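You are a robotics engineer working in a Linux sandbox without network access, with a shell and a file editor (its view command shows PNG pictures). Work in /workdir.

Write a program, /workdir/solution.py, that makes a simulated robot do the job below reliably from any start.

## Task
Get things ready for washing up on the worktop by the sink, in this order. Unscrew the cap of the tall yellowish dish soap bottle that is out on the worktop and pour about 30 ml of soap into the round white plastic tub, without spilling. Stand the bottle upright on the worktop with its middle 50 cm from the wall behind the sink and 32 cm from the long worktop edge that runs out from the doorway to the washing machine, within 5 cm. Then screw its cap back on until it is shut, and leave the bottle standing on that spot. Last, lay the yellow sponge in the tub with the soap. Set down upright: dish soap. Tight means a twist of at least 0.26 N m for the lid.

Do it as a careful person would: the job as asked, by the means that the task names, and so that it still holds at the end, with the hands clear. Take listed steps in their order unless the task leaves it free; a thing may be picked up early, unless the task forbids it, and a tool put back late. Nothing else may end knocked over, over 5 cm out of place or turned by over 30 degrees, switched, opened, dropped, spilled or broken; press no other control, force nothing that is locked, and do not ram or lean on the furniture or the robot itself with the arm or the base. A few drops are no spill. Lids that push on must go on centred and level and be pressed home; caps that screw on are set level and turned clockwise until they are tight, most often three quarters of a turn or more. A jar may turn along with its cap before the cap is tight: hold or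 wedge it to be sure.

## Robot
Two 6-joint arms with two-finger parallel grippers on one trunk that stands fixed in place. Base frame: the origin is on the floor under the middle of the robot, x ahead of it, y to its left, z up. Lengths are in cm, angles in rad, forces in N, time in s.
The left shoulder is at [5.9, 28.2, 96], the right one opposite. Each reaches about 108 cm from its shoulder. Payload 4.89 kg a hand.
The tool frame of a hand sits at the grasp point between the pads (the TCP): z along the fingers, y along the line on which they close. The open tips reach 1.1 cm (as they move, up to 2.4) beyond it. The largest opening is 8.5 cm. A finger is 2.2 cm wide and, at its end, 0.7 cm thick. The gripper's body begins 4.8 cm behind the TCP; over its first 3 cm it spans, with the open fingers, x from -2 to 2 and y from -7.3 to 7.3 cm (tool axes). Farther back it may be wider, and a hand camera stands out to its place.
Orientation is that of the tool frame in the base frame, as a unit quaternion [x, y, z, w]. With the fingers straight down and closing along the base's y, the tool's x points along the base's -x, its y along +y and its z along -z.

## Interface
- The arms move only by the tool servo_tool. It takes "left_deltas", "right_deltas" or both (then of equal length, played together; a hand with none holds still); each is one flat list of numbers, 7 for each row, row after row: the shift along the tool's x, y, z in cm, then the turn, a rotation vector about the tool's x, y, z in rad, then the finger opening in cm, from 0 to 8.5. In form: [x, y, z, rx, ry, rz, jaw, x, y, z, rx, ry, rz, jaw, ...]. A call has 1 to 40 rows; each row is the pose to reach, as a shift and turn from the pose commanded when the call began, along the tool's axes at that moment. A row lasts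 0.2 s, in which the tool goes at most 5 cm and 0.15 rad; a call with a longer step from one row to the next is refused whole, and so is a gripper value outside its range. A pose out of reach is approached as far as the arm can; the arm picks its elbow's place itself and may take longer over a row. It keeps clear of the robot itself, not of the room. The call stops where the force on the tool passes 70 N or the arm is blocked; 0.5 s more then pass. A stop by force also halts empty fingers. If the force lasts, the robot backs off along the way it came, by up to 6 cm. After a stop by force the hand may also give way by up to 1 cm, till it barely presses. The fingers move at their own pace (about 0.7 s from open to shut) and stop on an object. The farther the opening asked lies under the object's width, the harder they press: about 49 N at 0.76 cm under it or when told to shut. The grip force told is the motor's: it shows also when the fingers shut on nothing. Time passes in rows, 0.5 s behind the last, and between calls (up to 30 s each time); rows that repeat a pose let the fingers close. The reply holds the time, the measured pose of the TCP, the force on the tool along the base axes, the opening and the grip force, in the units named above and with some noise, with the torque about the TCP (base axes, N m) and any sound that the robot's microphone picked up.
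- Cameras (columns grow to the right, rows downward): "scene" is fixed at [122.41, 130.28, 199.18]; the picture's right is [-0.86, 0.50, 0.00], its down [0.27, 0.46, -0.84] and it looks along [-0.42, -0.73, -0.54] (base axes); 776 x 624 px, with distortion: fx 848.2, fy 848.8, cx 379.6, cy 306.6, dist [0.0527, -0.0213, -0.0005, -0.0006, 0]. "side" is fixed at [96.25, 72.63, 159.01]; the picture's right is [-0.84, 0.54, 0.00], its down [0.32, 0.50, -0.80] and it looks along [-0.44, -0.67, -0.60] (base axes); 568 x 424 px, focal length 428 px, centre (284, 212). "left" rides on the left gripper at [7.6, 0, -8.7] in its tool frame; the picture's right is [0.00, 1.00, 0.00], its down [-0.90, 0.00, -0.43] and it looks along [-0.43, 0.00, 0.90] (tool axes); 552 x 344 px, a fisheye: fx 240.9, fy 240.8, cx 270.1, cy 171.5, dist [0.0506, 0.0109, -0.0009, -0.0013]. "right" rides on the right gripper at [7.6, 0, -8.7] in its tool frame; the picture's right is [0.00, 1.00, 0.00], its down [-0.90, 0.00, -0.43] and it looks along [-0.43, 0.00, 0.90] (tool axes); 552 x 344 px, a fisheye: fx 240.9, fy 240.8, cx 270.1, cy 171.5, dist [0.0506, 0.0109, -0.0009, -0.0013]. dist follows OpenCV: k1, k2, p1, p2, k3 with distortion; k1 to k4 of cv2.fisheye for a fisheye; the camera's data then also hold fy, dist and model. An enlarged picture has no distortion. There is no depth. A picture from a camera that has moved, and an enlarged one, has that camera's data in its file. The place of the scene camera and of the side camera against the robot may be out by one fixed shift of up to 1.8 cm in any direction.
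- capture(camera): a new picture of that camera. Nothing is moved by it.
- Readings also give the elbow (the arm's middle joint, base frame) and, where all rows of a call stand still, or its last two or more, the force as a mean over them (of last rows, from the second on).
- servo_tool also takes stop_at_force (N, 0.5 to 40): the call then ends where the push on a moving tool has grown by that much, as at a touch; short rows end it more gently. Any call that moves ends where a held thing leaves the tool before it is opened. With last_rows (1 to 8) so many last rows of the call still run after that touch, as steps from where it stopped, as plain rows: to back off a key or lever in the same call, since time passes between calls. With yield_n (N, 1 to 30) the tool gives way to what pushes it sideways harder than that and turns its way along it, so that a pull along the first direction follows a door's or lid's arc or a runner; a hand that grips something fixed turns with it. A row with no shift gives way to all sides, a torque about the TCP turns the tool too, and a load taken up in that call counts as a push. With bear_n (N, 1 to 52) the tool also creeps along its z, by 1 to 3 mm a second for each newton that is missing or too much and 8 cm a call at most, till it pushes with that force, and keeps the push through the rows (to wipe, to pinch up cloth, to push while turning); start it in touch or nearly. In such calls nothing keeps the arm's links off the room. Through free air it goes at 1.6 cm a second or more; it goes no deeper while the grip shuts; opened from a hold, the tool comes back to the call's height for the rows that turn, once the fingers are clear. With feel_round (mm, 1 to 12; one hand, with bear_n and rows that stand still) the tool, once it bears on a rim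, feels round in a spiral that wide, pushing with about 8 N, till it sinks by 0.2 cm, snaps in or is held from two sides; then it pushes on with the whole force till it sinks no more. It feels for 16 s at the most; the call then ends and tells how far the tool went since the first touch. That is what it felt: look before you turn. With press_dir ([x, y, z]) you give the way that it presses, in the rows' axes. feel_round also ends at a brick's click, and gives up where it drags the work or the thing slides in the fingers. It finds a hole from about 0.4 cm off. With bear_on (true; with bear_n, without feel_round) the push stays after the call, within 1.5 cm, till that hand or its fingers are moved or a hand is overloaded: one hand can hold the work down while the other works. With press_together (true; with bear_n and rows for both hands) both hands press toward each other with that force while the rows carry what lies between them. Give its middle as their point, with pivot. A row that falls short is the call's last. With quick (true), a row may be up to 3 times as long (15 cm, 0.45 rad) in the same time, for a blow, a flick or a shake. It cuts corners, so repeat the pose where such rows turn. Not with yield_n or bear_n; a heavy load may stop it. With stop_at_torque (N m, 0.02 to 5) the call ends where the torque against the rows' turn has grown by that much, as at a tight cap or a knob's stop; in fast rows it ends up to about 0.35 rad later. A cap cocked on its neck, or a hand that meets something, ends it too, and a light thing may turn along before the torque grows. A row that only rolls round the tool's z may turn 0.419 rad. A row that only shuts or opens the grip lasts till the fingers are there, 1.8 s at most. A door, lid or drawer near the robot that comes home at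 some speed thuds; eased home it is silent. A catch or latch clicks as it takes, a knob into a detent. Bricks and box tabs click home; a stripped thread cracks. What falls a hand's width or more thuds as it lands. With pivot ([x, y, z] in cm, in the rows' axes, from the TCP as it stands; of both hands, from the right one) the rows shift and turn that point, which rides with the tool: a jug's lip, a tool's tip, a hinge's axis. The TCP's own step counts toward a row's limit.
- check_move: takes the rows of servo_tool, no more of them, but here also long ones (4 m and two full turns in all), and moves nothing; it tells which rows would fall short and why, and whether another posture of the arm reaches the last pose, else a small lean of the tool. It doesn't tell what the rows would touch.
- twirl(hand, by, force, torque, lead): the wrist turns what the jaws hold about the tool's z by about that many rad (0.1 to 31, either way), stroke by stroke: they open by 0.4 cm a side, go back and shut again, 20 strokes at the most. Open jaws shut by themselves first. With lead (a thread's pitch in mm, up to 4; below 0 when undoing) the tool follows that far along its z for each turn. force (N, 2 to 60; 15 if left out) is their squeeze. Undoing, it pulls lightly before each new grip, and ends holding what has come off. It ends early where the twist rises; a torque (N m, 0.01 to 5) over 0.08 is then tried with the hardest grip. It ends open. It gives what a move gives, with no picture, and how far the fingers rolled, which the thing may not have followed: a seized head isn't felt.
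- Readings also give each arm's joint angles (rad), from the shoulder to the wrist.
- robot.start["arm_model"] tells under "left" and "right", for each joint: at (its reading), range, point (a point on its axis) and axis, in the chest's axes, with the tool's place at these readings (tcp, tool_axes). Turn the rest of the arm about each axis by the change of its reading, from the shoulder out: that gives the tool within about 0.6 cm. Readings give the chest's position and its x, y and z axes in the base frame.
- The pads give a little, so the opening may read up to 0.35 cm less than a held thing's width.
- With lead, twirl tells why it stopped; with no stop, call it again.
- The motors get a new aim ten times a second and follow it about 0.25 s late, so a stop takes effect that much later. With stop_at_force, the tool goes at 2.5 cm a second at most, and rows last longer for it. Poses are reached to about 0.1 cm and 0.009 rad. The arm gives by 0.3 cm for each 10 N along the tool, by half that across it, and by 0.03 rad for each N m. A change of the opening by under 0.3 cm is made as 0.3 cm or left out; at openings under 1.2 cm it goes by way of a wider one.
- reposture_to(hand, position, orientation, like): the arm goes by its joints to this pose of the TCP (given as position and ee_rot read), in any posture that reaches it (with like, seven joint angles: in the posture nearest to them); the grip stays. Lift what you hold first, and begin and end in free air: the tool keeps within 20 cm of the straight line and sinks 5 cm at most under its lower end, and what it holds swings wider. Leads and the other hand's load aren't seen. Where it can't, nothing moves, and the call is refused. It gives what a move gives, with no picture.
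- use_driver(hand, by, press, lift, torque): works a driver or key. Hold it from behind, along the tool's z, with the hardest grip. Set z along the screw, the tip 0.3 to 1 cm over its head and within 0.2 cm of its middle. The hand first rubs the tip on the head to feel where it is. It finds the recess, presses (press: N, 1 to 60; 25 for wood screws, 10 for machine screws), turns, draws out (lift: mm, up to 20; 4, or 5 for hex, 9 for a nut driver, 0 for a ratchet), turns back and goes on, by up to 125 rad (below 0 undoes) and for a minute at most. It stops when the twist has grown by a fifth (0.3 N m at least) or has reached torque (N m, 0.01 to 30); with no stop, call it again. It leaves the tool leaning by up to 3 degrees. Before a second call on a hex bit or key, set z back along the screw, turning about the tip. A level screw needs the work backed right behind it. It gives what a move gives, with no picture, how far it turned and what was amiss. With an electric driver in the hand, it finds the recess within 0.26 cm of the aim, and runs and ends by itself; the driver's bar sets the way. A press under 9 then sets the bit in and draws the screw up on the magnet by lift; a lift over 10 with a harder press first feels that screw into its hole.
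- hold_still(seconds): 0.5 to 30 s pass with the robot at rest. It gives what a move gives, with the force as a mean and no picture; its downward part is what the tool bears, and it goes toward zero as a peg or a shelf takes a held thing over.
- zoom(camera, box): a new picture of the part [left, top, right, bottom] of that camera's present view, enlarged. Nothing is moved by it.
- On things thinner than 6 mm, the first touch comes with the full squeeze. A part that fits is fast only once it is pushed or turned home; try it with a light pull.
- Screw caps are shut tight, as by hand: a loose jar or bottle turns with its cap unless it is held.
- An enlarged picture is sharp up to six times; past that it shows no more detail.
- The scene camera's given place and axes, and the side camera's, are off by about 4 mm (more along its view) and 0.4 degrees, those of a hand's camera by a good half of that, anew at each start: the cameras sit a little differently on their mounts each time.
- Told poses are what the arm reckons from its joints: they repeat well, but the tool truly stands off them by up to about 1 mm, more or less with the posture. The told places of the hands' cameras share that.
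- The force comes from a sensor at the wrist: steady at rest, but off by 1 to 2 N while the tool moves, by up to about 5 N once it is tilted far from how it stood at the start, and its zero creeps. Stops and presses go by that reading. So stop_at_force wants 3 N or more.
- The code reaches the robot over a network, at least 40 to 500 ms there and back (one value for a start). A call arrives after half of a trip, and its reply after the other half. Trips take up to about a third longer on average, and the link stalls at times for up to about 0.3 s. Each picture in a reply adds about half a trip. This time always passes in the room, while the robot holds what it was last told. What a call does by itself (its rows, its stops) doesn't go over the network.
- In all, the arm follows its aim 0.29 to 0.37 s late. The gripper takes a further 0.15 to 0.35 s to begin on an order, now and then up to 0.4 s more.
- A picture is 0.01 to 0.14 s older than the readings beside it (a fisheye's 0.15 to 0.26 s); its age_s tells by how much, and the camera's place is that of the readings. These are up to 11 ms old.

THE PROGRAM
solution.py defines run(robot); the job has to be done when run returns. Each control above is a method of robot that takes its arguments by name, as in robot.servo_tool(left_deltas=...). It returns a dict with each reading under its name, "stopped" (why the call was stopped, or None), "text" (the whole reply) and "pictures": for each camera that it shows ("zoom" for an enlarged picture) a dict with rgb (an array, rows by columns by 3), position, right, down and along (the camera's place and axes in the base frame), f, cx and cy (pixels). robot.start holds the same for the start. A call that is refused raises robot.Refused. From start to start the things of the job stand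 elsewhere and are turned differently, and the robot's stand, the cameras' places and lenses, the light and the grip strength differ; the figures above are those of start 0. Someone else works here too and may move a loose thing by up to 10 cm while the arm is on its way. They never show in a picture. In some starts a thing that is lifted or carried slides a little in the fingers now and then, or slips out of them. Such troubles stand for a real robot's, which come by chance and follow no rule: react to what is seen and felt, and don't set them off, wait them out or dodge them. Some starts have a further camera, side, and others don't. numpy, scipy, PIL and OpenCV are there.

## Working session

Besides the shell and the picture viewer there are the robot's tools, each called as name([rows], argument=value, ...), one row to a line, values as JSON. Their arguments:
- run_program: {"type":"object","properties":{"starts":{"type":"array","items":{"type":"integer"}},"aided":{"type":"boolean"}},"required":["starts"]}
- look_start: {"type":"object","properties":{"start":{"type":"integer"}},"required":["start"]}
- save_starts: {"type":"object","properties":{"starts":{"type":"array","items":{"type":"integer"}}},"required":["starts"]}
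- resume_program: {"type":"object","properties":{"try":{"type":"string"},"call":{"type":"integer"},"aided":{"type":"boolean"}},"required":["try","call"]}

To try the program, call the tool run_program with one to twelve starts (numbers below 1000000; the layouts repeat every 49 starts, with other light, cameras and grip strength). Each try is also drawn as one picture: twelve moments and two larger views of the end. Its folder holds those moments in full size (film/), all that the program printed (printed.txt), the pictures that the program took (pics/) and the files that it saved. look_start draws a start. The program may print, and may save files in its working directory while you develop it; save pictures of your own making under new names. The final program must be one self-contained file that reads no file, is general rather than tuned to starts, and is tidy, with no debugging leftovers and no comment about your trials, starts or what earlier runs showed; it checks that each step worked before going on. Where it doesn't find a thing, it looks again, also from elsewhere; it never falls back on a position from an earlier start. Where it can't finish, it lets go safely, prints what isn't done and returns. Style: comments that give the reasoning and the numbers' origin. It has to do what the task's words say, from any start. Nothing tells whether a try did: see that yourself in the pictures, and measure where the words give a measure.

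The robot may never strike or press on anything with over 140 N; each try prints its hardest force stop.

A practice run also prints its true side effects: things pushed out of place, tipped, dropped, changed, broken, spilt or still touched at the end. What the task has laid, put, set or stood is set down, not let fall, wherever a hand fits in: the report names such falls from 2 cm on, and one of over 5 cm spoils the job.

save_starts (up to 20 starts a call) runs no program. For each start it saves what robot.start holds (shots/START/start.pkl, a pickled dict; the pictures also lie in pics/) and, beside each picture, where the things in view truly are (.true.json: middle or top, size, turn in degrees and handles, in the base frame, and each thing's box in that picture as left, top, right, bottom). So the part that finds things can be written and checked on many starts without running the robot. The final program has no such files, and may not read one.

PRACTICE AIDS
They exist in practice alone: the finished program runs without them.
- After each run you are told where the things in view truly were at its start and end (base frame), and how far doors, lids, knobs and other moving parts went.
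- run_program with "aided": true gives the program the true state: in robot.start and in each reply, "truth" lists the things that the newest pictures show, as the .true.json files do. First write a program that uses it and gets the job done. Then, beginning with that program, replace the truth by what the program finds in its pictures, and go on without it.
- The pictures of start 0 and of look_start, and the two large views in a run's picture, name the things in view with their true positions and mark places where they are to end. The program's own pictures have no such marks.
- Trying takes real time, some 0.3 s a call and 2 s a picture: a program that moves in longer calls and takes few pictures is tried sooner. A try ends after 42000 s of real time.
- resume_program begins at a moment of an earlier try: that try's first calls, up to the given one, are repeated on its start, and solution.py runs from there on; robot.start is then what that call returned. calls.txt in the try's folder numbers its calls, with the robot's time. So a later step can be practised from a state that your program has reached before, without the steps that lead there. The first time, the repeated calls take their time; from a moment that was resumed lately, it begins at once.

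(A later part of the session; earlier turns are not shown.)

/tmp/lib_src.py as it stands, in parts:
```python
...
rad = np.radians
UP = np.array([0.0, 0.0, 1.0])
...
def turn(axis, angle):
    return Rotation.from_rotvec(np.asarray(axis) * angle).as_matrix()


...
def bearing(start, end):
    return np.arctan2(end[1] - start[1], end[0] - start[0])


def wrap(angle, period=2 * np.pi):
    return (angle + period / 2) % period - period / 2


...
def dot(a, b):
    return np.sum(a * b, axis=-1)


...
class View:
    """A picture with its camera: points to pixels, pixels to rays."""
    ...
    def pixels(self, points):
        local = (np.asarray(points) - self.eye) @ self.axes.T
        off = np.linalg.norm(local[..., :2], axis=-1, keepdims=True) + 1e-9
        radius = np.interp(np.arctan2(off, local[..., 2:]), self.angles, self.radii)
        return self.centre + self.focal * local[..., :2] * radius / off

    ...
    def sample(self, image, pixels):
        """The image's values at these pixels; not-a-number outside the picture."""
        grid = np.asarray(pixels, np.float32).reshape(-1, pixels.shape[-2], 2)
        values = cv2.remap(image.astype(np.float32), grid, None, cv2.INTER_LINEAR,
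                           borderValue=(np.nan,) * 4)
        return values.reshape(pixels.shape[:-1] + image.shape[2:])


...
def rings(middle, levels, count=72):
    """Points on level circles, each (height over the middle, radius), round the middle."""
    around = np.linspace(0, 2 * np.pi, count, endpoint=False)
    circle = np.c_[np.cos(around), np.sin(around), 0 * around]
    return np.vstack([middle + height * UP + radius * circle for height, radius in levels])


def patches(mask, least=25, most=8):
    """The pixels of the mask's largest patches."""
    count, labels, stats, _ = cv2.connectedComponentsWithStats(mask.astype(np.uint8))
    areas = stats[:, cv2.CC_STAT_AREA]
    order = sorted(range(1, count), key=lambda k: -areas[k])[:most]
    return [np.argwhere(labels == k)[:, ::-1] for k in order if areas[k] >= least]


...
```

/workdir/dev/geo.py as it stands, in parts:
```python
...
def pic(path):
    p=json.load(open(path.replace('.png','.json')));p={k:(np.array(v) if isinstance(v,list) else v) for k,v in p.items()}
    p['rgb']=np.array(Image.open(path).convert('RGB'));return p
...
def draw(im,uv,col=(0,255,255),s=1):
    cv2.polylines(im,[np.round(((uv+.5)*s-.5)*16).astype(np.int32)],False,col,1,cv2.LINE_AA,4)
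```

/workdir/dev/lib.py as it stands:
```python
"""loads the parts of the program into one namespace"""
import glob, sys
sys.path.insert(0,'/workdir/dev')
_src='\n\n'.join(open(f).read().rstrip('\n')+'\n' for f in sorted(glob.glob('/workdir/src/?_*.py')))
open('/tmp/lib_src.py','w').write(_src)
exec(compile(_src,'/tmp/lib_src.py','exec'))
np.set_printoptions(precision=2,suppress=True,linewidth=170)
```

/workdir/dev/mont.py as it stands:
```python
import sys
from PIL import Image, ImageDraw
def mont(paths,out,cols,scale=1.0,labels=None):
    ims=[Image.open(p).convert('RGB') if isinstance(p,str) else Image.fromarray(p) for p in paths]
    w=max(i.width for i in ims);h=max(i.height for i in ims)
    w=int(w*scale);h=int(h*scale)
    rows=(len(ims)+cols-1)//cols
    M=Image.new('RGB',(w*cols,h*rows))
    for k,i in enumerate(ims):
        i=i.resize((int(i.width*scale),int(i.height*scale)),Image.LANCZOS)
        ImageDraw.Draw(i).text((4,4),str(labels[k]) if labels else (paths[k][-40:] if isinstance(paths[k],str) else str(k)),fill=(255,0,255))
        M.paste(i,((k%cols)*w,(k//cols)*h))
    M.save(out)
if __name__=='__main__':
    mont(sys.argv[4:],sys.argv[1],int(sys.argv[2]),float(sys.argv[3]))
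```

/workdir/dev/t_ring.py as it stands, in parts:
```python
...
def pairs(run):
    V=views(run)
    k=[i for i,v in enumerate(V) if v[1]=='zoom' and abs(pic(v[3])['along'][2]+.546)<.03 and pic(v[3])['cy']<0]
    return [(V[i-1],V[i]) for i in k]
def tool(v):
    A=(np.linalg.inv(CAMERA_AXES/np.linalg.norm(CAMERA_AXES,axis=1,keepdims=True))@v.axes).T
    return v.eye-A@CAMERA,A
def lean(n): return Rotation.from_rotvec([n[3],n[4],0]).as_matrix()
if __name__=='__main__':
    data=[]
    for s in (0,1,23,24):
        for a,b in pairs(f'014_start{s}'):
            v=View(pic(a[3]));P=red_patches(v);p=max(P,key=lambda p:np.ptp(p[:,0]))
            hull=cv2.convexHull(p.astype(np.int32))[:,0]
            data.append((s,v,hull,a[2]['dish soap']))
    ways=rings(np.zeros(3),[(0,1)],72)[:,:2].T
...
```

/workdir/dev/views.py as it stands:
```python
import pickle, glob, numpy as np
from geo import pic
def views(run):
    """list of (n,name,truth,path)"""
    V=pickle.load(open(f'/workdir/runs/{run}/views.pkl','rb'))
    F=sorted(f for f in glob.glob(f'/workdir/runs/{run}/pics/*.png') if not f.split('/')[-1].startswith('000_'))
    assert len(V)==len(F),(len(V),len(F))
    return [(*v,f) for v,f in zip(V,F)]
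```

View /tmp/m.png

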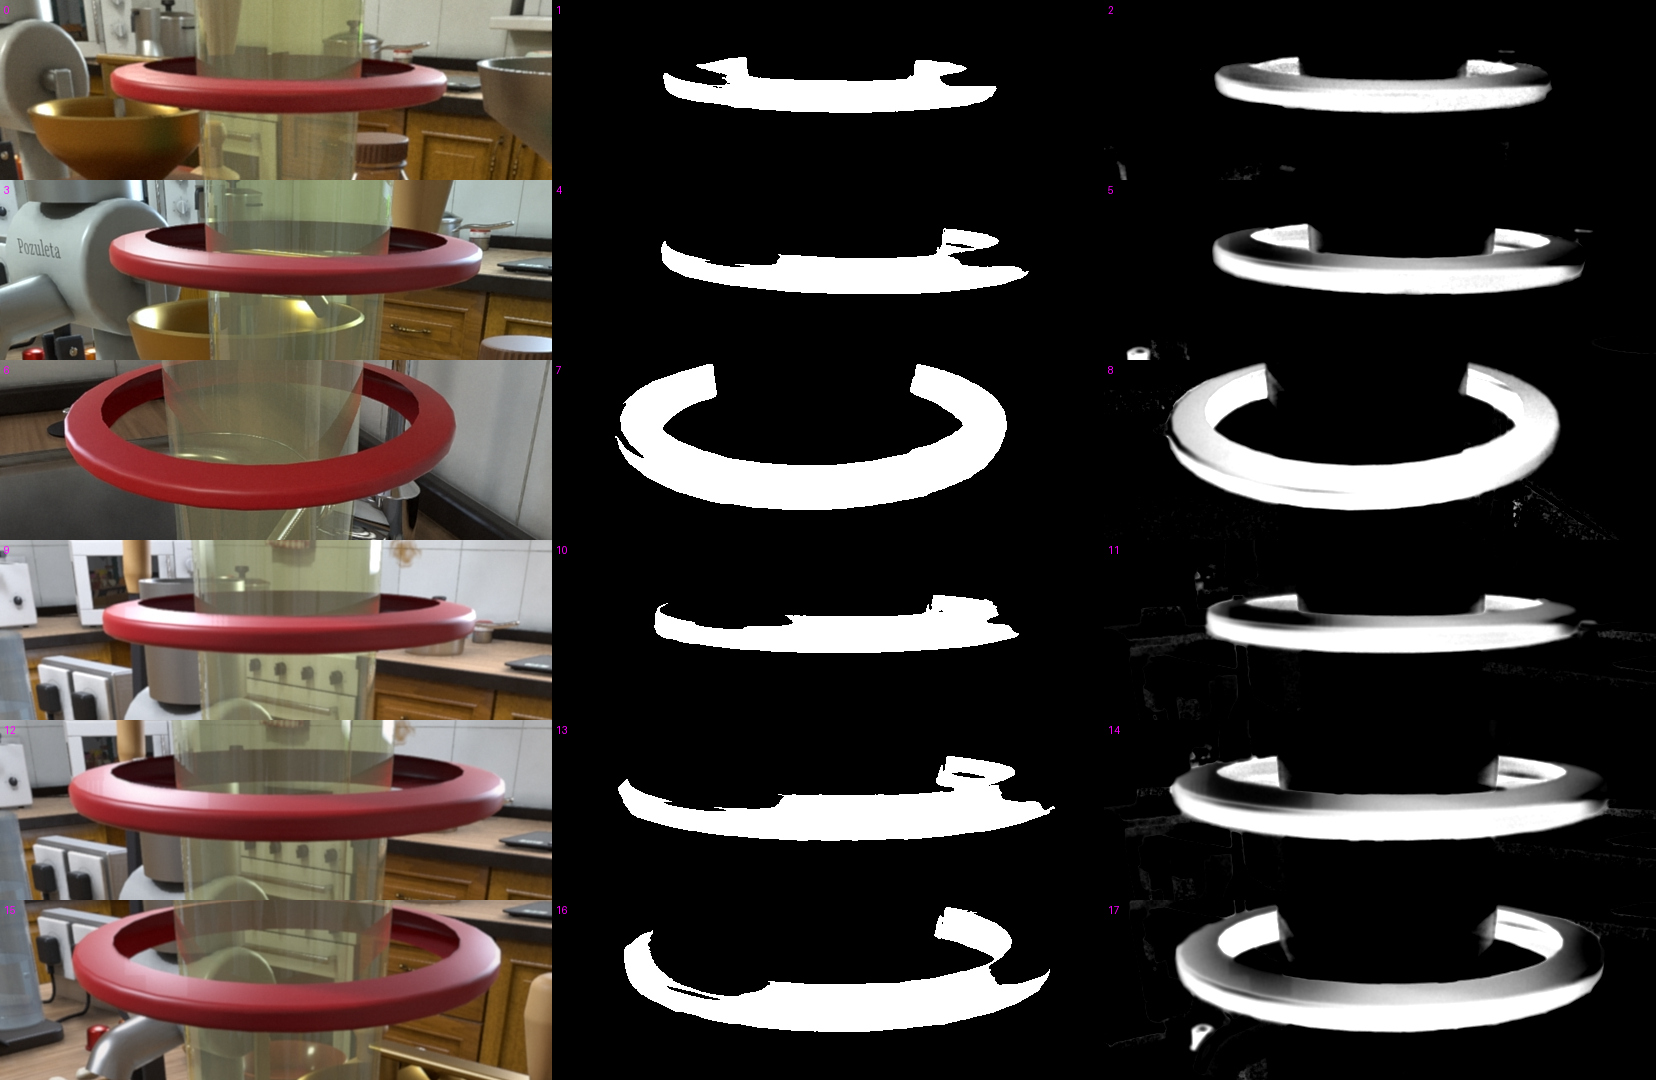

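```bash
cd /workdir/dev && cat > t_ring2.py <<'E'
from t_ring import *
from mont import mont
def loose(view):
    r,g,b=np.moveaxis(view.rgb,-1,0)
    return (r-g-1.7*np.maximum(g-b,0)>0.16*r)&(r>14)
if __name__=='__main__':
    data=[];L=[]
    for s in (0,1,23,24):
        for a,b in pairs(f'014_start{s}'):
            v=View(pic(a[3]));P=patches(loose(v));p=max(P,key=lambda p:np.ptp(p[:,0]))
            hull=cv2.convexHull(p.astype(np.int32))[:,0]
            data.append((s,v,hull,a[2]['dish soap'],p,a[3]))
    ways=rings(np.zeros(3),[(0,1)],72)[:,:2].T
    def shape(n,q): return n[:3]+rings(np.zeros(3),[(-q[0],q[3]),(0,1.6),(q[1],1.6),(q[2],q[4])],120)@lean(n).T
    def res(n,q,v,h): return (v.pixels(shape(n,q))@ways).max(0)-(h@ways).max(0)
    q=np.array([.04,.06,.18,1.55,1.3]);N=[np.r_[tool(d[1])[0]+8*UP,0,0] for d in data]
    for it in range(12):
        N=[least_squares(res,n,args=(q,d[1],d[2]),loss='cauchy' if it else 'soft_l1',f_scale=1).x for n,d in zip(N,data)]
        q=least_squares(lambda q:np.concatenate([res(n,q,d[1],d[2]) for n,d in zip(N,data)]),q,loss='cauchy').x
    np.set_printoptions(precision=3)
    print(q)
    for i,(n,(s,v,h,t,pp,path)) in enumerate(zip(N,data)):
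        p,A=tool(v);az=bearing([0,0],A[:,2]);F=turn(UP,az)
        print(s,(n[:3]-p)@F,np.degrees(lean(n)[:,2]@F)[:2].round(1),'rms',np.abs(res(n,q,v,h)).mean().round(2),'centre err',(n[:3]-9.15*lean(n)[:,2]-t['centre'])@F,t['tilt'])
        if i in(0,7,18,22,24,27):
            y=int(pp[:,1].mean());im=pic(path)['rgb'].copy();m=np.zeros_like(im);m[pp[:,1],pp[:,0]]=255
            from geo import draw
            for c in shape(n,q).reshape(4,-1,3): draw(im,v.pixels(c))
            L+=[im[y-90:y+90],m[y-90:y+90]]
    mont(L,'/tmp/m.png',2,1.3)
E
python3 t_ring2.py
```

```text
[0.028 0.049 0.095 1.59  1.586]
0 [ 0.498 -0.001  8.041] [-1.9 -1. ] rms 0.73 centre err [0.825 0.1   0.083] 1
0 [0.442 0.045 8.033] [-1.5 -0.8] rms 1.08 centre err [0.675 0.114 0.018] 1
0 [ 0.467 -0.018  8.034] [-1.4 -1.3] rms 1.04 centre err [0.614 0.17  0.001] 1
0 [ 0.457 -0.007  8.036] [-1.5 -1.1] rms 1.17 centre err [0.696 0.117 0.071] 1
0 [ 0.485 -0.023  8.038] [-1.1 -1.4] rms 1.01 centre err [0.688 0.111 0.041] 1
0 [0.275 0.076 8.291] [-1.4 -0.3] rms 0.94 centre err [ 0.827  0.126 -0.02 ] 0
0 [0.276 0.077 8.292] [-1.4 -0.3] rms 0.95 centre err [ 0.831  0.125 -0.02 ] 0
1 [-0.263 -0.121  8.079] [-3.  -1.3] rms 0.61 centre err [0.074 0.057 0.158] 2
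1 [-0.317 -0.127  8.087] [-3.1 -1. ] rms 0.62 centre err [ 0.091 -0.023  0.214] 2
1 [-0.275 -0.118  8.085] [-3.2 -0.8] rms 0.75 centre err [ 0.172 -0.063  0.196] 2
1 [-0.302 -0.098  8.084] [-3.4 -0.7] rms 0.78 centre err [ 0.17  -0.067  0.223] 2
1 [-0.289 -0.092  8.084] [-3.1 -0.6] rms 0.86 centre err [ 0.166 -0.061  0.194] 2
1 [-0.3   -0.145  8.086] [-3.3 -1.1] rms 0.81 centre err [ 0.148 -0.004  0.185] 3
1 [-0.301 -0.143  8.087] [-3.3 -1. ] rms 0.8 centre err [ 0.15  -0.008  0.186] 3
23 [-0.315  0.121  8.23 ] [-0.9 -0.1] rms 0.9 centre err [-0.101  0.213  0.201] 0
23 [-0.582  0.121  8.158] [-2.   0.4] rms 0.35 centre err [-0.039  0.114  0.189] 1
23 [-1.136  0.047  7.414] [-2.9 -0.1] rms 0.62 centre err [-0.193  0.112  0.187] 2
23 [-1.129  0.071  7.415] [-2.8  0. ] rms 0.62 centre err [-0.151  0.022  0.172] 2
23 [-1.509  0.077  6.893] [-3.7 -0.2] rms 0.72 centre err [-0.254  0.128  0.233] 3
23 [-1.516  0.075  6.89 ] [-3.8 -0.2] rms 0.73 centre err [-0.232  0.149  0.171] 3
23 [-1.515  0.075  6.89 ] [-3.8 -0.2] rms 0.75 centre err [-0.228  0.149  0.171] 3
24 [-0.243 -0.065  8.113] [-1.3 -0.3] rms 0.46 centre err [ 0.222 -0.094  0.133] 0
24 [-0.374 -0.019  8.013] [-1.8 -0. ] rms 0.97 centre err [ 0.337 -0.103  0.099] 0
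24 [-1.454 -0.082  8.122] [-3.5 -0.5] rms 1.72 centre err [-0.024 -0.108  0.174] 3
24 [-1.459 -0.083  8.122] [-3.6 -0.6] rms 1.76 centre err [ 0.037 -0.058  0.052] 3
24 [-1.435 -0.103  8.119] [-4.3 -0.8] rms 1.62 centre err [ 0.178 -0.039  0.14 ] 3
24 [-1.702 -0.104  7.502] [-4.4 -0.5] rms 1.16 centre err [ 0.123 -0.111  0.164] 4
24 [-1.71  -0.107  7.508] [-4.5 -0.4] rms 1.04 centre err [ 0.134 -0.136  0.171] 4
```

View /tmp/m.png

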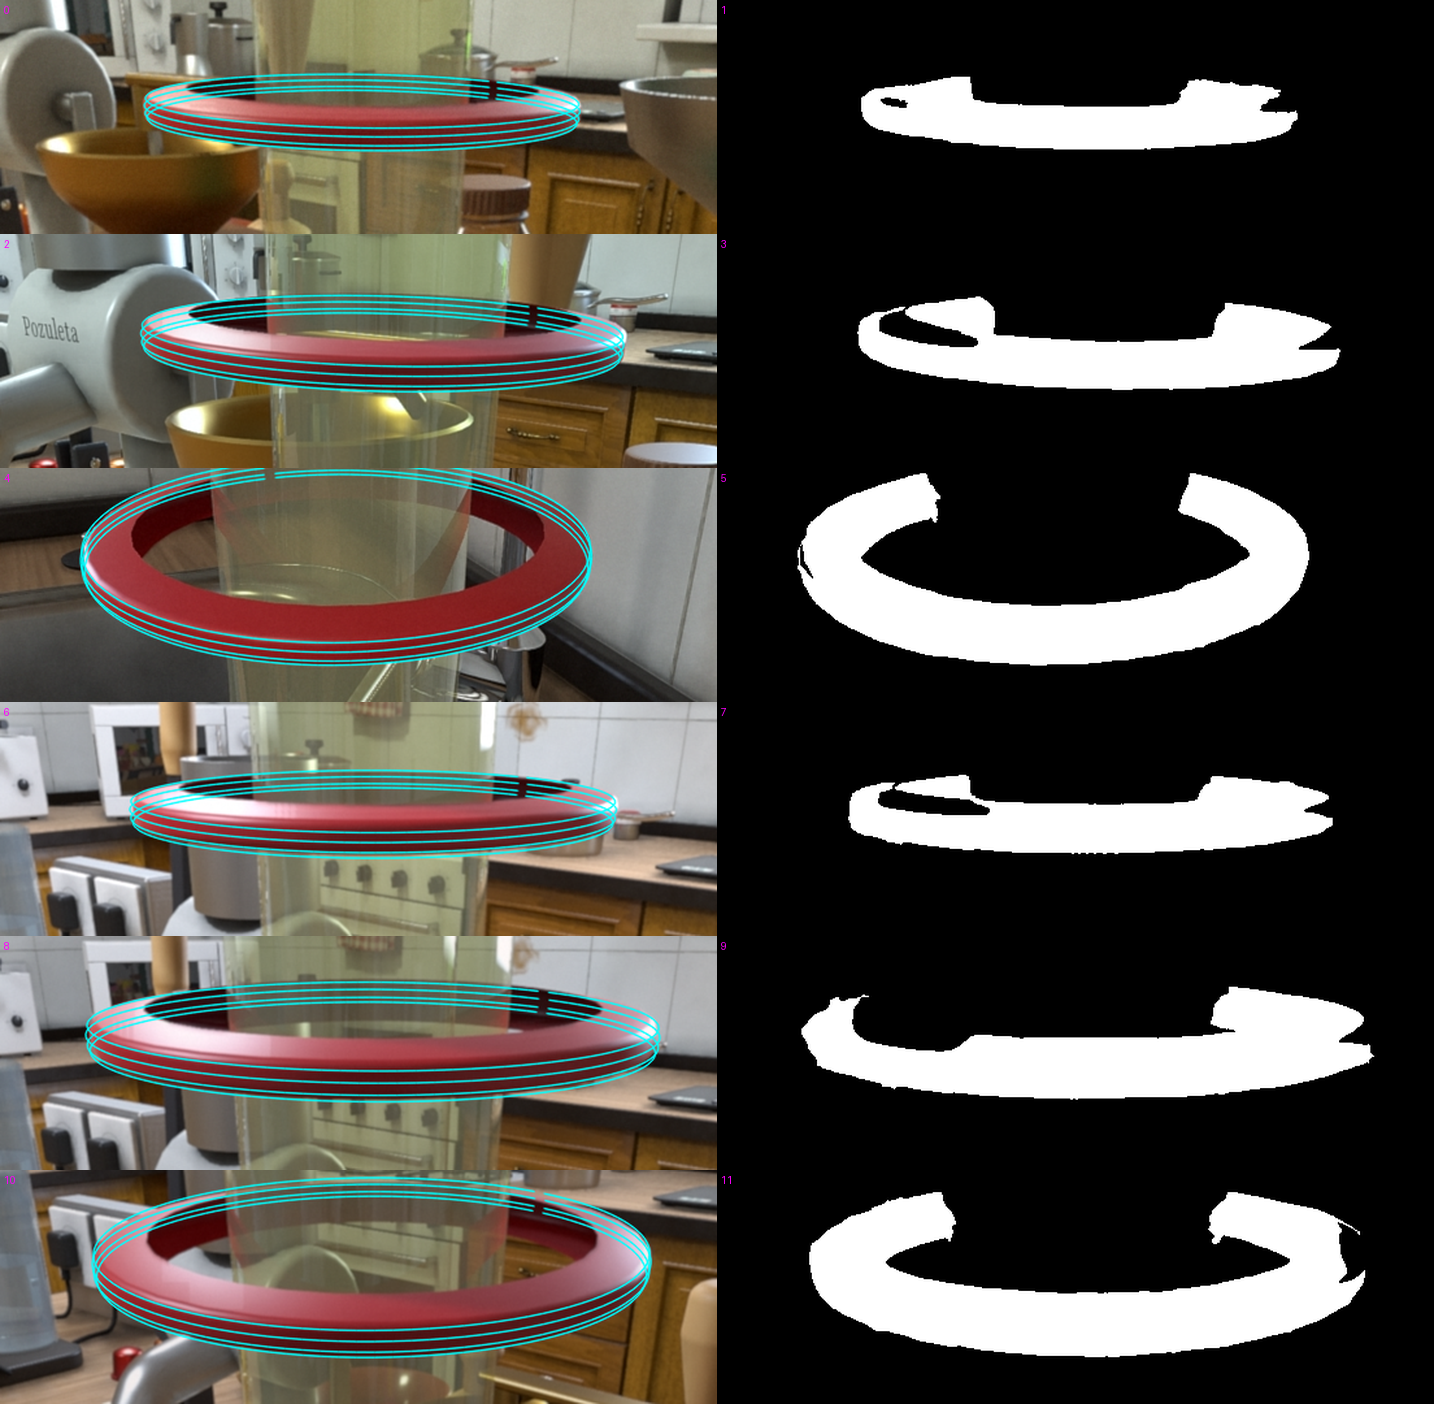

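```bash
cd /workdir/dev && cat > t_ring3.py <<'E'
from t_ring2 import *
from geo import draw
def edges_near(view,image,curves,reach):
    """for each point of curves (K,M,3): pixel of strongest step, normal, weight"""
    px=view.pixels(curves);nrm=np.gradient(px,axis=1)[...,::-1]*[1,-1];nrm/=np.linalg.norm(nrm,axis=-1,keepdims=True)
    off=np.linspace(-reach,reach,41)
    P=px[...,None,:]+off[:,None]*nrm[...,None,:]
    st=np.nan_to_num(np.linalg.norm(view.sample(image,P+1.5*nrm[...,None,:])-view.sample(image,P-1.5*nrm[...,None,:]),axis=-1))
    st=st*np.exp(-0.5*(off/reach)**2)
    return px+off[st.argmax(-1)][...,None]*nrm,nrm,np.tanh(st.max(-1)/40)
def arcs(n,q,view):
    az=bearing(n,view.eye)
    def arc(h,r,a,b): t=az+rad(np.linspace(a,b,30));return np.c_[r*np.cos(t),r*np.sin(t),np.full(30,h)]
    return n[:3]+np.array([arc(-q[0],q[1],-70,0),arc(-q[0],q[1],0,70),arc(q[2],q[3],-135,-50),arc(q[2],q[3],-50,50),arc(q[2],q[3],50,135)])@lean(n).T
if __name__=='__main__':
    data=[];L=[]
    for s in (0,1,23,24):
        for a,b in pairs(f'014_start{s}'):
            v=View(pic(a[3]));P=patches(loose(v));p=max(P,key=lambda p:np.ptp(p[:,0]))
            data.append((s,v,cv2.convexHull(p.astype(np.int32))[:,0],a[2]['dish soap'],p,a[3]))
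    ways=rings(np.zeros(3),[(0,1)],72)[:,:2].T
    q=np.array([.05,1.57,.13,1.3])
    def shape(n,q): return n[:3]+rings(np.zeros(3),[(-q[0],q[1]),(-.02,1.6),(.03,1.6),(q[2],q[3])],120)@lean(n).T
    def res(n,q,v,h): return (v.pixels(shape(n,q))@ways).max(0)-(h@ways).max(0)
    N=[least_squares(res,np.r_[tool(d[1])[0]+8*UP,0,0],args=(q,d[1],d[2]),loss='soft_l1').x for d in data]
    for reach in (10,8,6,5,4,4,3,3,3):
        E=[edges_near(d[1],d[1].rgb,arcs(n,q,d[1]),reach) for n,d in zip(N,data)]
        def r2(n,q,d,e): return np.r_[(dot(d[1].pixels(arcs(n,q,d[1]))-e[0],e[1])*e[2]).ravel(),res(n,q,d[1],d[2])[[0,1,35,36,37,71]]]
        for _ in range(2):
            N=[least_squares(r2,n,args=(q,d,e),loss='cauchy').x for n,d,e in zip(N,data,E)]
            q=least_squares(lambda q:np.concatenate([r2(n,q,d,e) for n,d,e in zip(N,data,E)]),q,loss='cauchy').x
    np.set_printoptions(precision=3)
    print(q)
    for i,(n,d,e) in enumerate(zip(N,data,E)):
        s,v,h,t,pp,path=d
        p,A=tool(v);az=bearing([0,0],A[:,2]);F=turn(UP,az)
        print(s,(n[:3]-p)@F,np.degrees(lean(n)[:,2]@F)[:2].round(1),'rms',np.abs(r2(n,q,d,e)).mean().round(2),'centre err',(n[:3]-9.15*lean(n)[:,2]-t['centre'])@F,t['tilt'])
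        if i in(0,7,18,22,24,27):
            y=int(pp[:,1].mean());im=cv2.resize(pic(path)['rgb'],None,fx=1.5,fy=1.5)
            for c in arcs(n,q,v): draw(im,v.pixels(c),s=1.5)
            L+=[im[int(y*1.5)-150:int(y*1.5)+130]]
    mont(L,'/tmp/m.png',2,1)
E
python3 t_ring3.py
```

```text
[0.06  1.562 0.149 1.287]
0 [ 0.495 -0.002  8.044] [-0.8 -0.8] rms 0.34 centre err [0.647 0.071 0.081] 1
0 [0.443 0.032 8.047] [-1.2 -0.6] rms 0.38 centre err [0.621 0.069 0.031] 1
0 [ 0.472 -0.031  8.047] [-1.1 -1. ] rms 0.39 centre err [0.565 0.117 0.012] 1
0 [ 0.471 -0.021  8.048] [-1.1 -0.9] rms 0.42 centre err [0.648 0.076 0.081] 1
0 [ 0.52  -0.041  8.047] [-0.8 -1. ] rms 0.37 centre err [0.673 0.041 0.048] 1
0 [0.175 0.068 8.248] [9.9 2.1] rms 1.12 centre err [-1.08  -0.271  0.078] 0
0 [0.191 0.067 8.246] [10.   2.1] rms 1.11 centre err [-1.07  -0.263  0.078] 0
1 [-0.303 -0.133  8.091] [-2.1 -1. ] rms 0.29 centre err [-0.115 -0.001  0.162] 2
1 [-0.317 -0.133  8.09 ] [-2.2 -1. ] rms 0.24 centre err [-0.052 -0.031  0.209] 2
1 [-0.297 -0.119  8.09 ] [-2.2 -0.9] rms 0.24 centre err [-0.017 -0.055  0.194] 2
1 [-0.327 -0.099  8.09 ] [-2.4 -0.7] rms 0.19 centre err [-0.011 -0.068  0.221] 2
1 [-0.303 -0.094  8.091] [-2.3 -0.7] rms 0.21 centre err [ 0.012 -0.048  0.195] 2
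1 [-0.324 -0.147  8.092] [-2.4 -1.1] rms 0.2 centre err [-0.019 -0.002  0.184] 3
1 [-0.319 -0.145  8.092] [-2.4 -1.1] rms 0.18 centre err [-0.013 -0.003  0.184] 3
23 [-0.363  0.108  8.24 ] [0.4 0.3] rms 0.71 centre err [-0.364  0.135  0.209] 0
23 [-0.602  0.118  8.159] [-0.6  0.4] rms 0.36 centre err [-0.277  0.111  0.185] 1
23 [-1.165  0.043  7.425] [-2.2 -0.2] rms 0.32 centre err [-0.342  0.115  0.194] 2
23 [-1.159  0.065  7.426] [-2.1  0. ] rms 0.31 centre err [-0.296  0.021  0.178] 2
23 [-1.526  0.067  6.9  ] [-3. -0.] rms 0.37 centre err [-0.378  0.093  0.233] 3
23 [-1.534  0.066  6.898] [-3.1 -0.1] rms 0.34 centre err [-0.356  0.12   0.172] 3
23 [-1.533  0.066  6.897] [-3.1 -0.1] rms 0.34 centre err [-0.353  0.118  0.172] 3
24 [-0.237 -0.07   8.106] [ 0.3 -0.3] rms 0.44 centre err [-0.031 -0.091  0.124] 0
24 [-0.349 -0.029  8.013] [-0.1  0. ] rms 0.39 centre err [ 0.089 -0.124  0.095] 0
24 [-1.395 -0.086  8.126] [-2.9 -0.3] rms 0.38 centre err [-0.068 -0.143  0.172] 3
24 [-1.391 -0.085  8.127] [-2.9 -0.3] rms 0.37 centre err [-0.015 -0.102  0.05 ] 3
24 [-1.415 -0.111  8.124] [-3.1 -0.5] rms 0.45 centre err [ 0.005 -0.094  0.132] 3
24 [-1.717 -0.111  7.503] [-3.3 -0.6] rms 0.32 centre err [-0.058 -0.108  0.154] 4
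24 [-1.717 -0.112  7.503] [-3.4 -0.6] rms 0.32 centre err [-0.057 -0.109  0.154] 4
```

View /tmp/m.png

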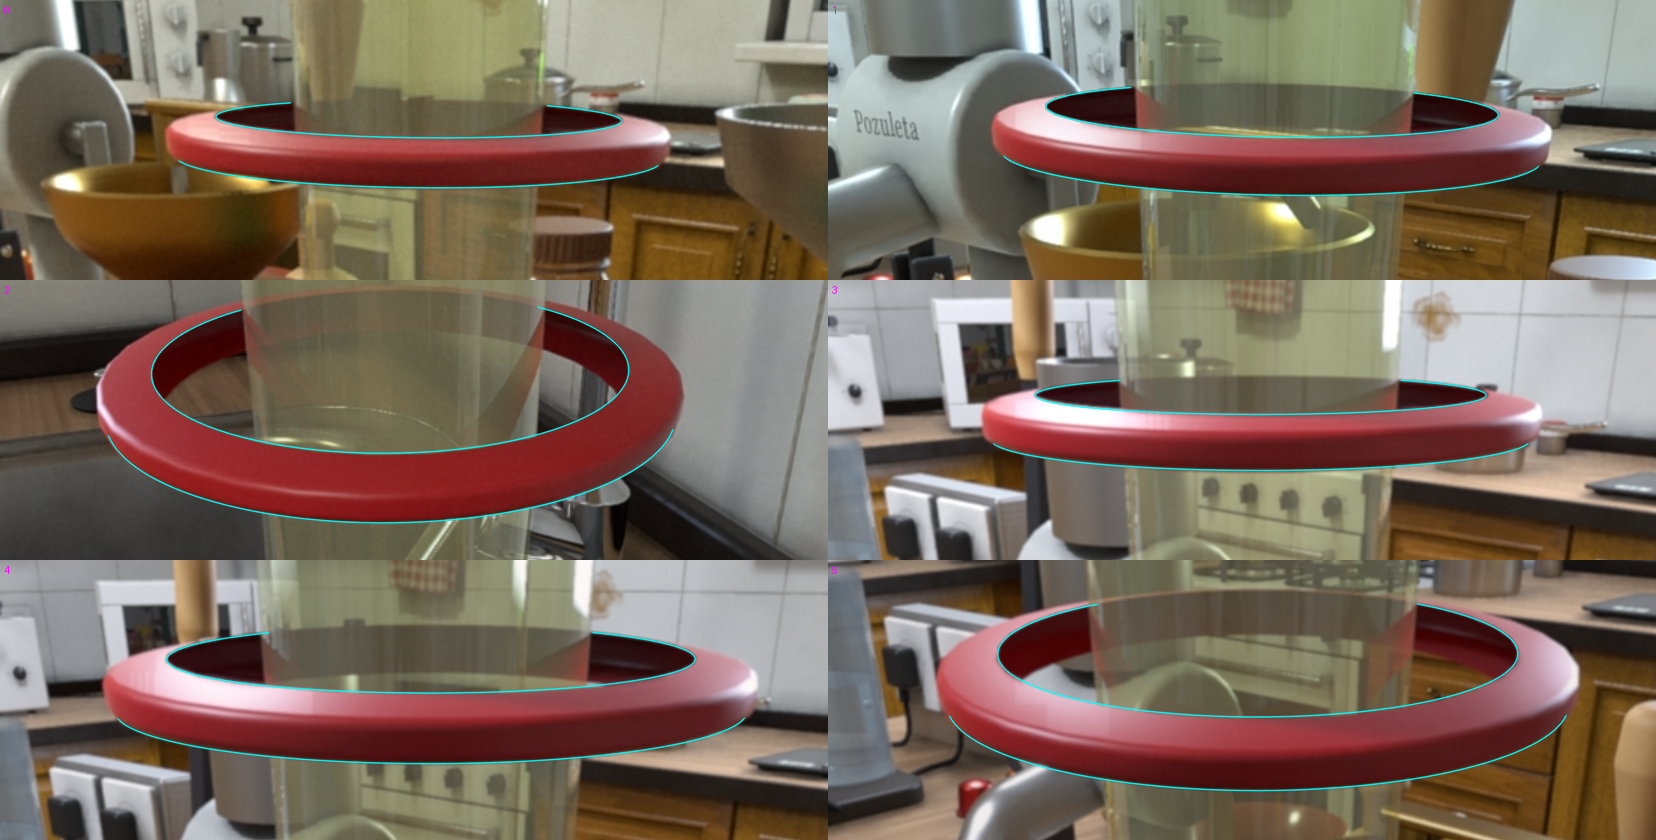

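```bash
cd /workdir/dev && cat > t_level.py <<'E'
from t_ring3 import *
q=np.array([.06,1.562,.149,1.287])
ways=rings(np.zeros(3),[(0,1)],72)[:,:2].T
def shape(n): return n[:3]+rings(np.zeros(3),[(-q[0],q[1]),(-.02,1.6),(.03,1.6),(q[2],q[3])],120)@lean(n).T
def ring(v):
    p=max(patches(loose(v)),key=lambda p:np.ptp(p[:,0]));reach=(p@ways).max(0)
    f=lambda n:(v.pixels(shape(n))@ways).max(0)-reach
    n=least_squares(lambda n:np.r_[f(n),n[3:]*200],np.r_[tool(v)[0]+8*UP,0,0],loss='soft_l1').x
    for r in (10,6,4,3):
        e=edges_near(v,v.rgb,arcs(n,q,v),r)
        n=least_squares(lambda n:(dot(v.pixels(arcs(n,q,v))-e[0],e[1])*e[2]).ravel(),n,loss='cauchy').x
    return n
def scores(v,n,az,depths,yaws,half=(3.5,2.05),span=80):
    img=np.log(v.rgb).mean(-1);img=cv2.GaussianBlur(img,(0,0),1.5)
    t=rad(np.linspace(-span,span,80));ax=lean(n)[:,2]
    out=[]
    for yaw in yaws:
        arc=np.c_[half[0]*np.cos(t),half[1]*np.sin(t),0*t]@turn(UP,az+yaw).T
        px=v.pixels(n[:3]-depths[:,None,None]*ax+arc)
        nrm=np.gradient(px,axis=1)[...,::-1]*[-1,1];nrm/=np.linalg.norm(nrm,axis=-1,keepdims=True)
        st=np.nan_to_num(v.sample(img,px+3*nrm)-v.sample(img,px-3*nrm))
        out.append(st)
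    return np.array(out)
if __name__=='__main__':
    L=[];lab=[]
    import matplotlib;matplotlib.use('Agg');import matplotlib.pyplot as plt
    fig,axs=plt.subplots(4,1,figsize=(14,12))
    depths=np.arange(6.5,17,.02);yaws=rad(np.arange(-14,14.1,1))
    for s,axx in zip((0,1,23,24),axs):
        for a,b in pairs(f'014_start{s}'):
            n=ring(View(pic(a[3])));v=View(pic(b[3]));az=bearing([0,0],v.axes[2])
            st=scores(v,n,az,depths,yaws);S=np.tanh(st/.08).mean(-1)
            i,k=np.unravel_index(S.argmax(),S.shape);axx.plot(depths,S.max(0))
            print(s,'depth',depths[k].round(2),'yaw',np.degrees(yaws[i]).round(),'score',S.max().round(2),'truth yaw',wrap(a[2]['dish soap']['yaw']-np.degrees(az),180).round(), np.degrees(n[3:]))
            im=pic(b[3])['rgb'].copy();t=np.linspace(0,6.3,90)
            draw(im,v.pixels(n[:3]-depths[k]*lean(n)[:,2]+np.c_[3.5*np.cos(t),2.05*np.sin(t),0*t]@turn(UP,az+yaws[i]).T));L.append(im)
    plt.savefig('/tmp/p.png')
    mont([L[i] for i in(0,4,5,7,13,15,18,20,22,23,25,27)],'/tmp/m.png',4,.8)
E
python3 t_level.py
```

```text
Traceback (most recent call last):
  File "/workdir/dev/t_level.py", line 26, in <module>
    import matplotlib;matplotlib.use('Agg');import matplotlib.pyplot as plt
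    ^^^^^^^^^^^^^^^^^
ModuleNotFoundError: No module named 'matplotlib'
```

View /tmp/m.png

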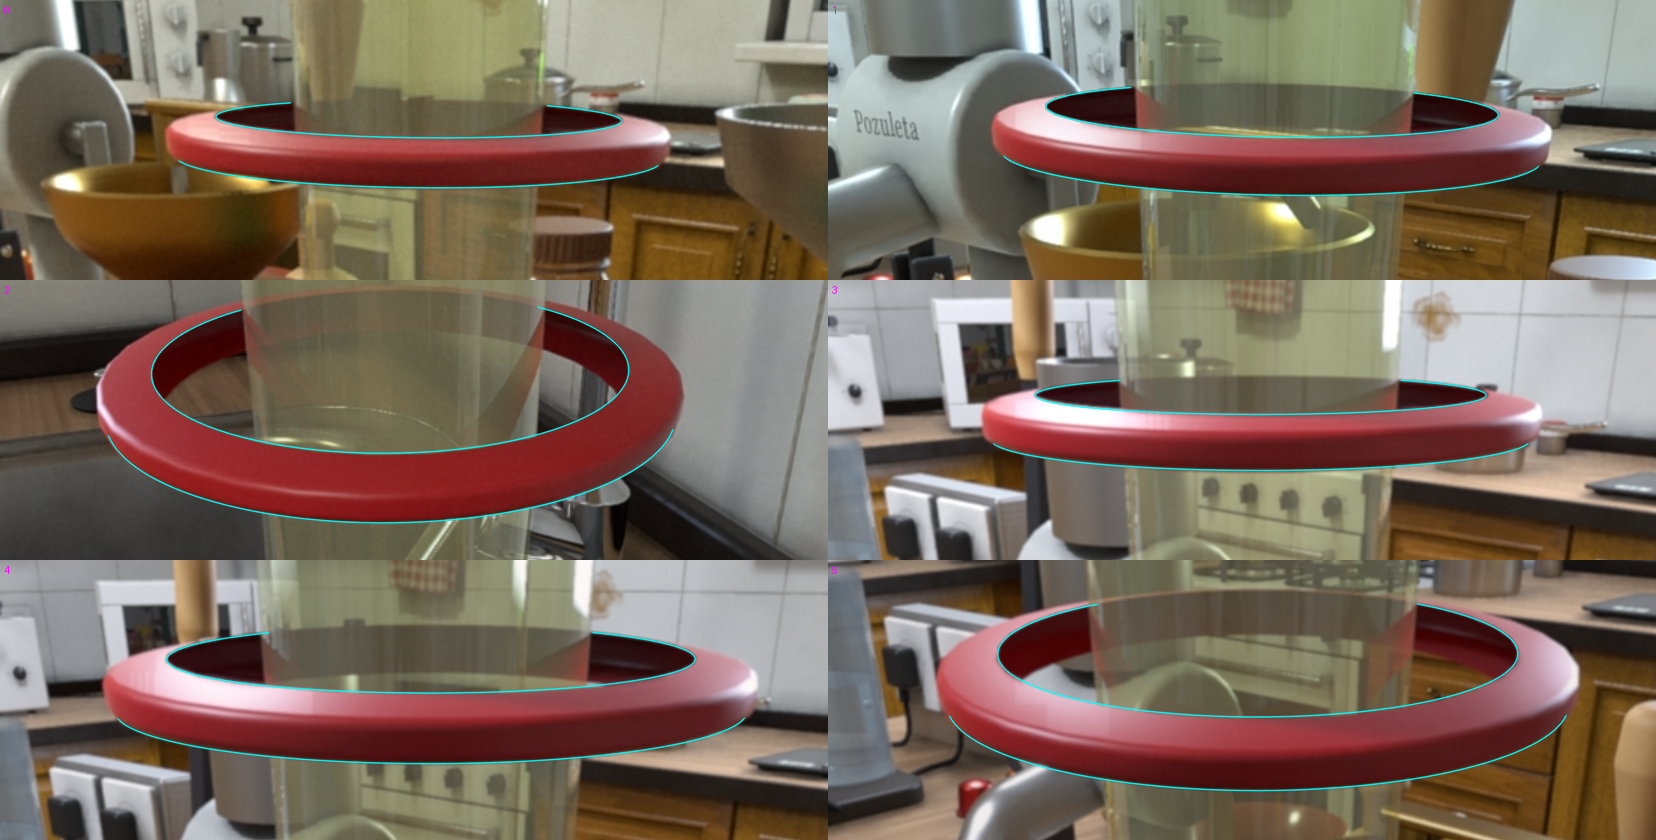

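```bash
cd /workdir/dev && sed -i '/matplotlib/d;/plt\./d;s/for s,axx in zip((0,1,23,24),axs):/for s in (0,1,23,24):/;s/;axx.plot(depths,S.max(0))/;c=S.max(0);sec=c[np.abs(depths-depths[k])>.3].max()/;s/S.max().round(2),/S.max().round(2),"second",sec.round(2),/' t_level.py && python3 t_level.py
```

```text
0 depth 11.72 yaw -1.0 score 1.0 second 0.51 truth yaw -1.0 [ 1.17 -0.08]
0 depth 11.7 yaw 0.0 score 1.0 second 0.51 truth yaw -1.0 [ 1.12 -0.72]
0 depth 11.86 yaw 0.0 score 0.99 second 0.42 truth yaw -1.0 [ 1.41 -0.36]
0 depth 12.22 yaw 0.0 score 0.96 second 0.43 truth yaw -1.0 [ 1.34 -0.39]
0 depth 13.04 yaw 1.0 score 0.96 second 0.47 truth yaw -1.0 [ 1.28 -0.12]
0 depth 13.48 yaw -7.0 score 0.92 second 0.47 truth yaw -8.0 [0.26 0.03]
0 depth 13.48 yaw -7.0 score 0.92 second 0.49 truth yaw -8.0 [0.29 0.01]
1 depth 9.86 yaw 2.0 score 0.85 second 0.45 truth yaw 3.0 [ 2.19 -0.75]
1 depth 9.84 yaw 1.0 score 0.9 second 0.41 truth yaw 3.0 [ 1.86 -1.6 ]
1 depth 10.06 yaw 1.0 score 0.89 second 0.42 truth yaw 2.0 [ 1.74 -1.59]
1 depth 10.42 yaw 1.0 score 0.84 second 0.42 truth yaw 3.0 [ 1.68 -1.83]
1 depth 11.28 yaw 2.0 score 0.94 second 0.44 truth yaw 2.0 [ 1.61 -1.73]
1 depth 11.82 yaw 2.0 score 0.98 second 0.44 truth yaw 2.0 [ 2.   -1.68]
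1 depth 11.82 yaw 2.0 score 0.98 second 0.44 truth yaw 2.0 [ 1.99 -1.7 ]
23 depth 11.3 yaw 3.0 score 0.96 second 0.58 truth yaw 1.0 [-0.52  0.13]
23 depth 11.38 yaw 7.0 score 0.78 second 0.45 truth yaw 9.0 [-0.54 -0.39]
23 depth 11.46 yaw 6.0 score 0.86 second 0.46 truth yaw 8.0 [-0.61 -2.03]
23 depth 11.8 yaw 7.0 score 0.86 second 0.45 truth yaw 8.0 [-0.76 -1.93]
23 depth 12.46 yaw 6.0 score 0.73 second 0.44 truth yaw 8.0 [-1.06 -2.84]
23 depth 13.02 yaw 6.0 score 0.67 second 0.45 truth yaw 8.0 [-1.08 -2.95]
23 depth 13.02 yaw 7.0 score 0.67 second 0.47 truth yaw 8.0 [-1.09 -2.95]
24 depth 10.1 yaw -7.0 score 0.82 second 0.48 truth yaw -2.0 [0.21 0.65]
24 depth 10.28 yaw -6.0 score 0.88 second 0.42 truth yaw -6.0 [ 0.   -0.08]
24 depth 10.44 yaw -8.0 score 0.85 second 0.39 truth yaw -9.0 [ 2.25 -1.84]
24 depth 10.84 yaw -8.0 score 0.82 second 0.4 truth yaw -9.0 [ 2.22 -1.86]
24 depth 11.5 yaw -7.0 score 0.99 second 0.47 truth yaw -9.0 [ 2.5  -1.84]
24 depth 12.02 yaw -6.0 score 0.95 second 0.44 truth yaw -8.0 [ 2.75 -1.99]
24 depth 12.0 yaw -6.0 score 0.95 second 0.41 truth yaw -8.0 [ 2.75 -1.99]
```

View /tmp/m.png

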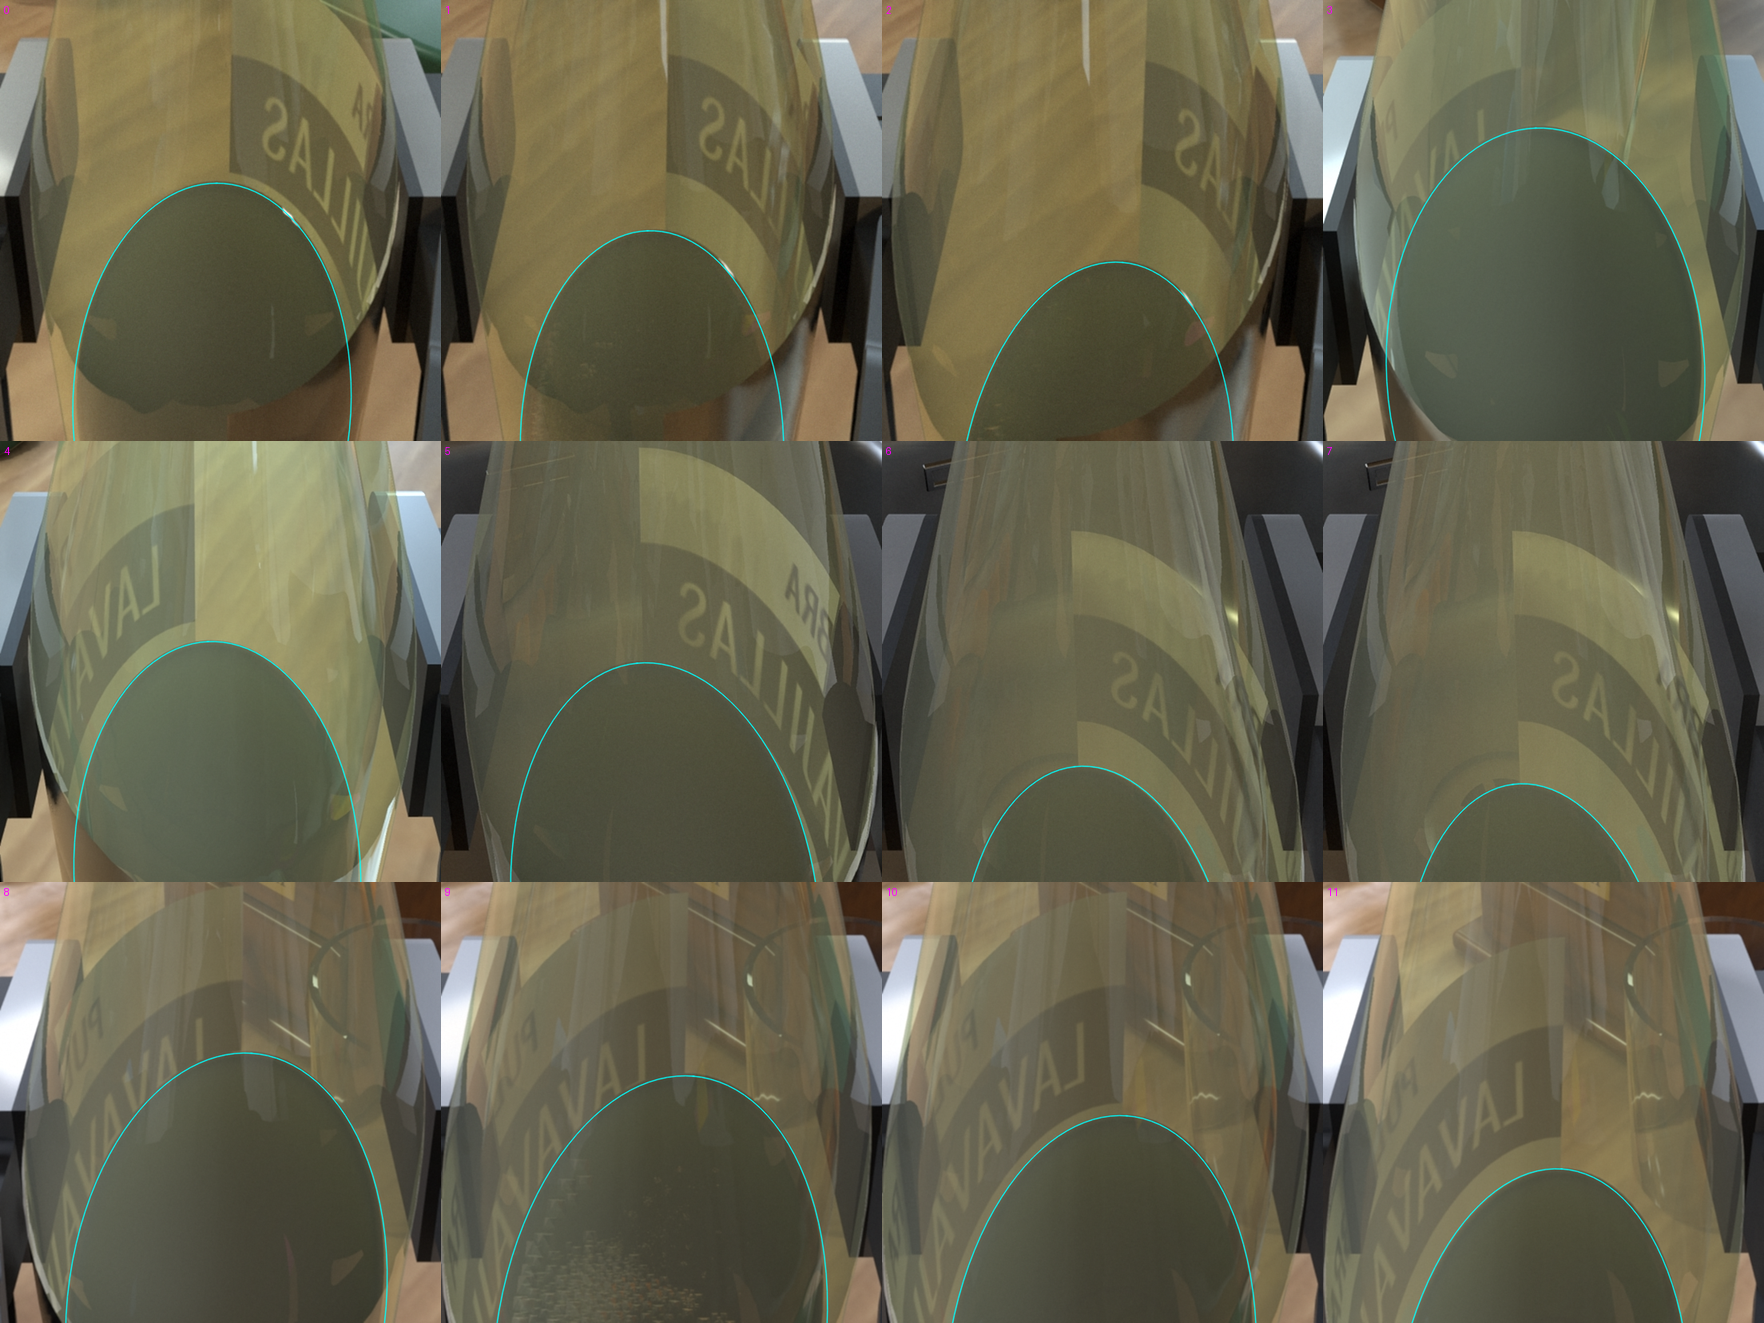

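```bash
cd /workdir
cd dev && python3 - <<'E'
from lib import *
from views import *
from mont import mont
L=[];lab=[]
for s in (0,1,23,24,6):
    V=views(f'014_start{s}')
    k=[v for v in V if v[3].endswith('_right.png')]
    print(s,len(k))
    for v in k[0:1]+k[5:7]: L.append(v[3]);lab.append(f'{s} {v[3][-13:]}')
for s in (24,6):
    V=views(f'014_start{s}')
    i=[i for i,v in enumerate(V) if v[3].endswith('_left.png')][-1]
    for v in V[i-1:i+2]: L.append(v[3]);lab.append(f'{s} {v[3][-13:]}')
mont(L,'/tmp/m.png',6,0.55,lab)
E
```

```text
0 8
1 8
23 8
24 8
6 0
```

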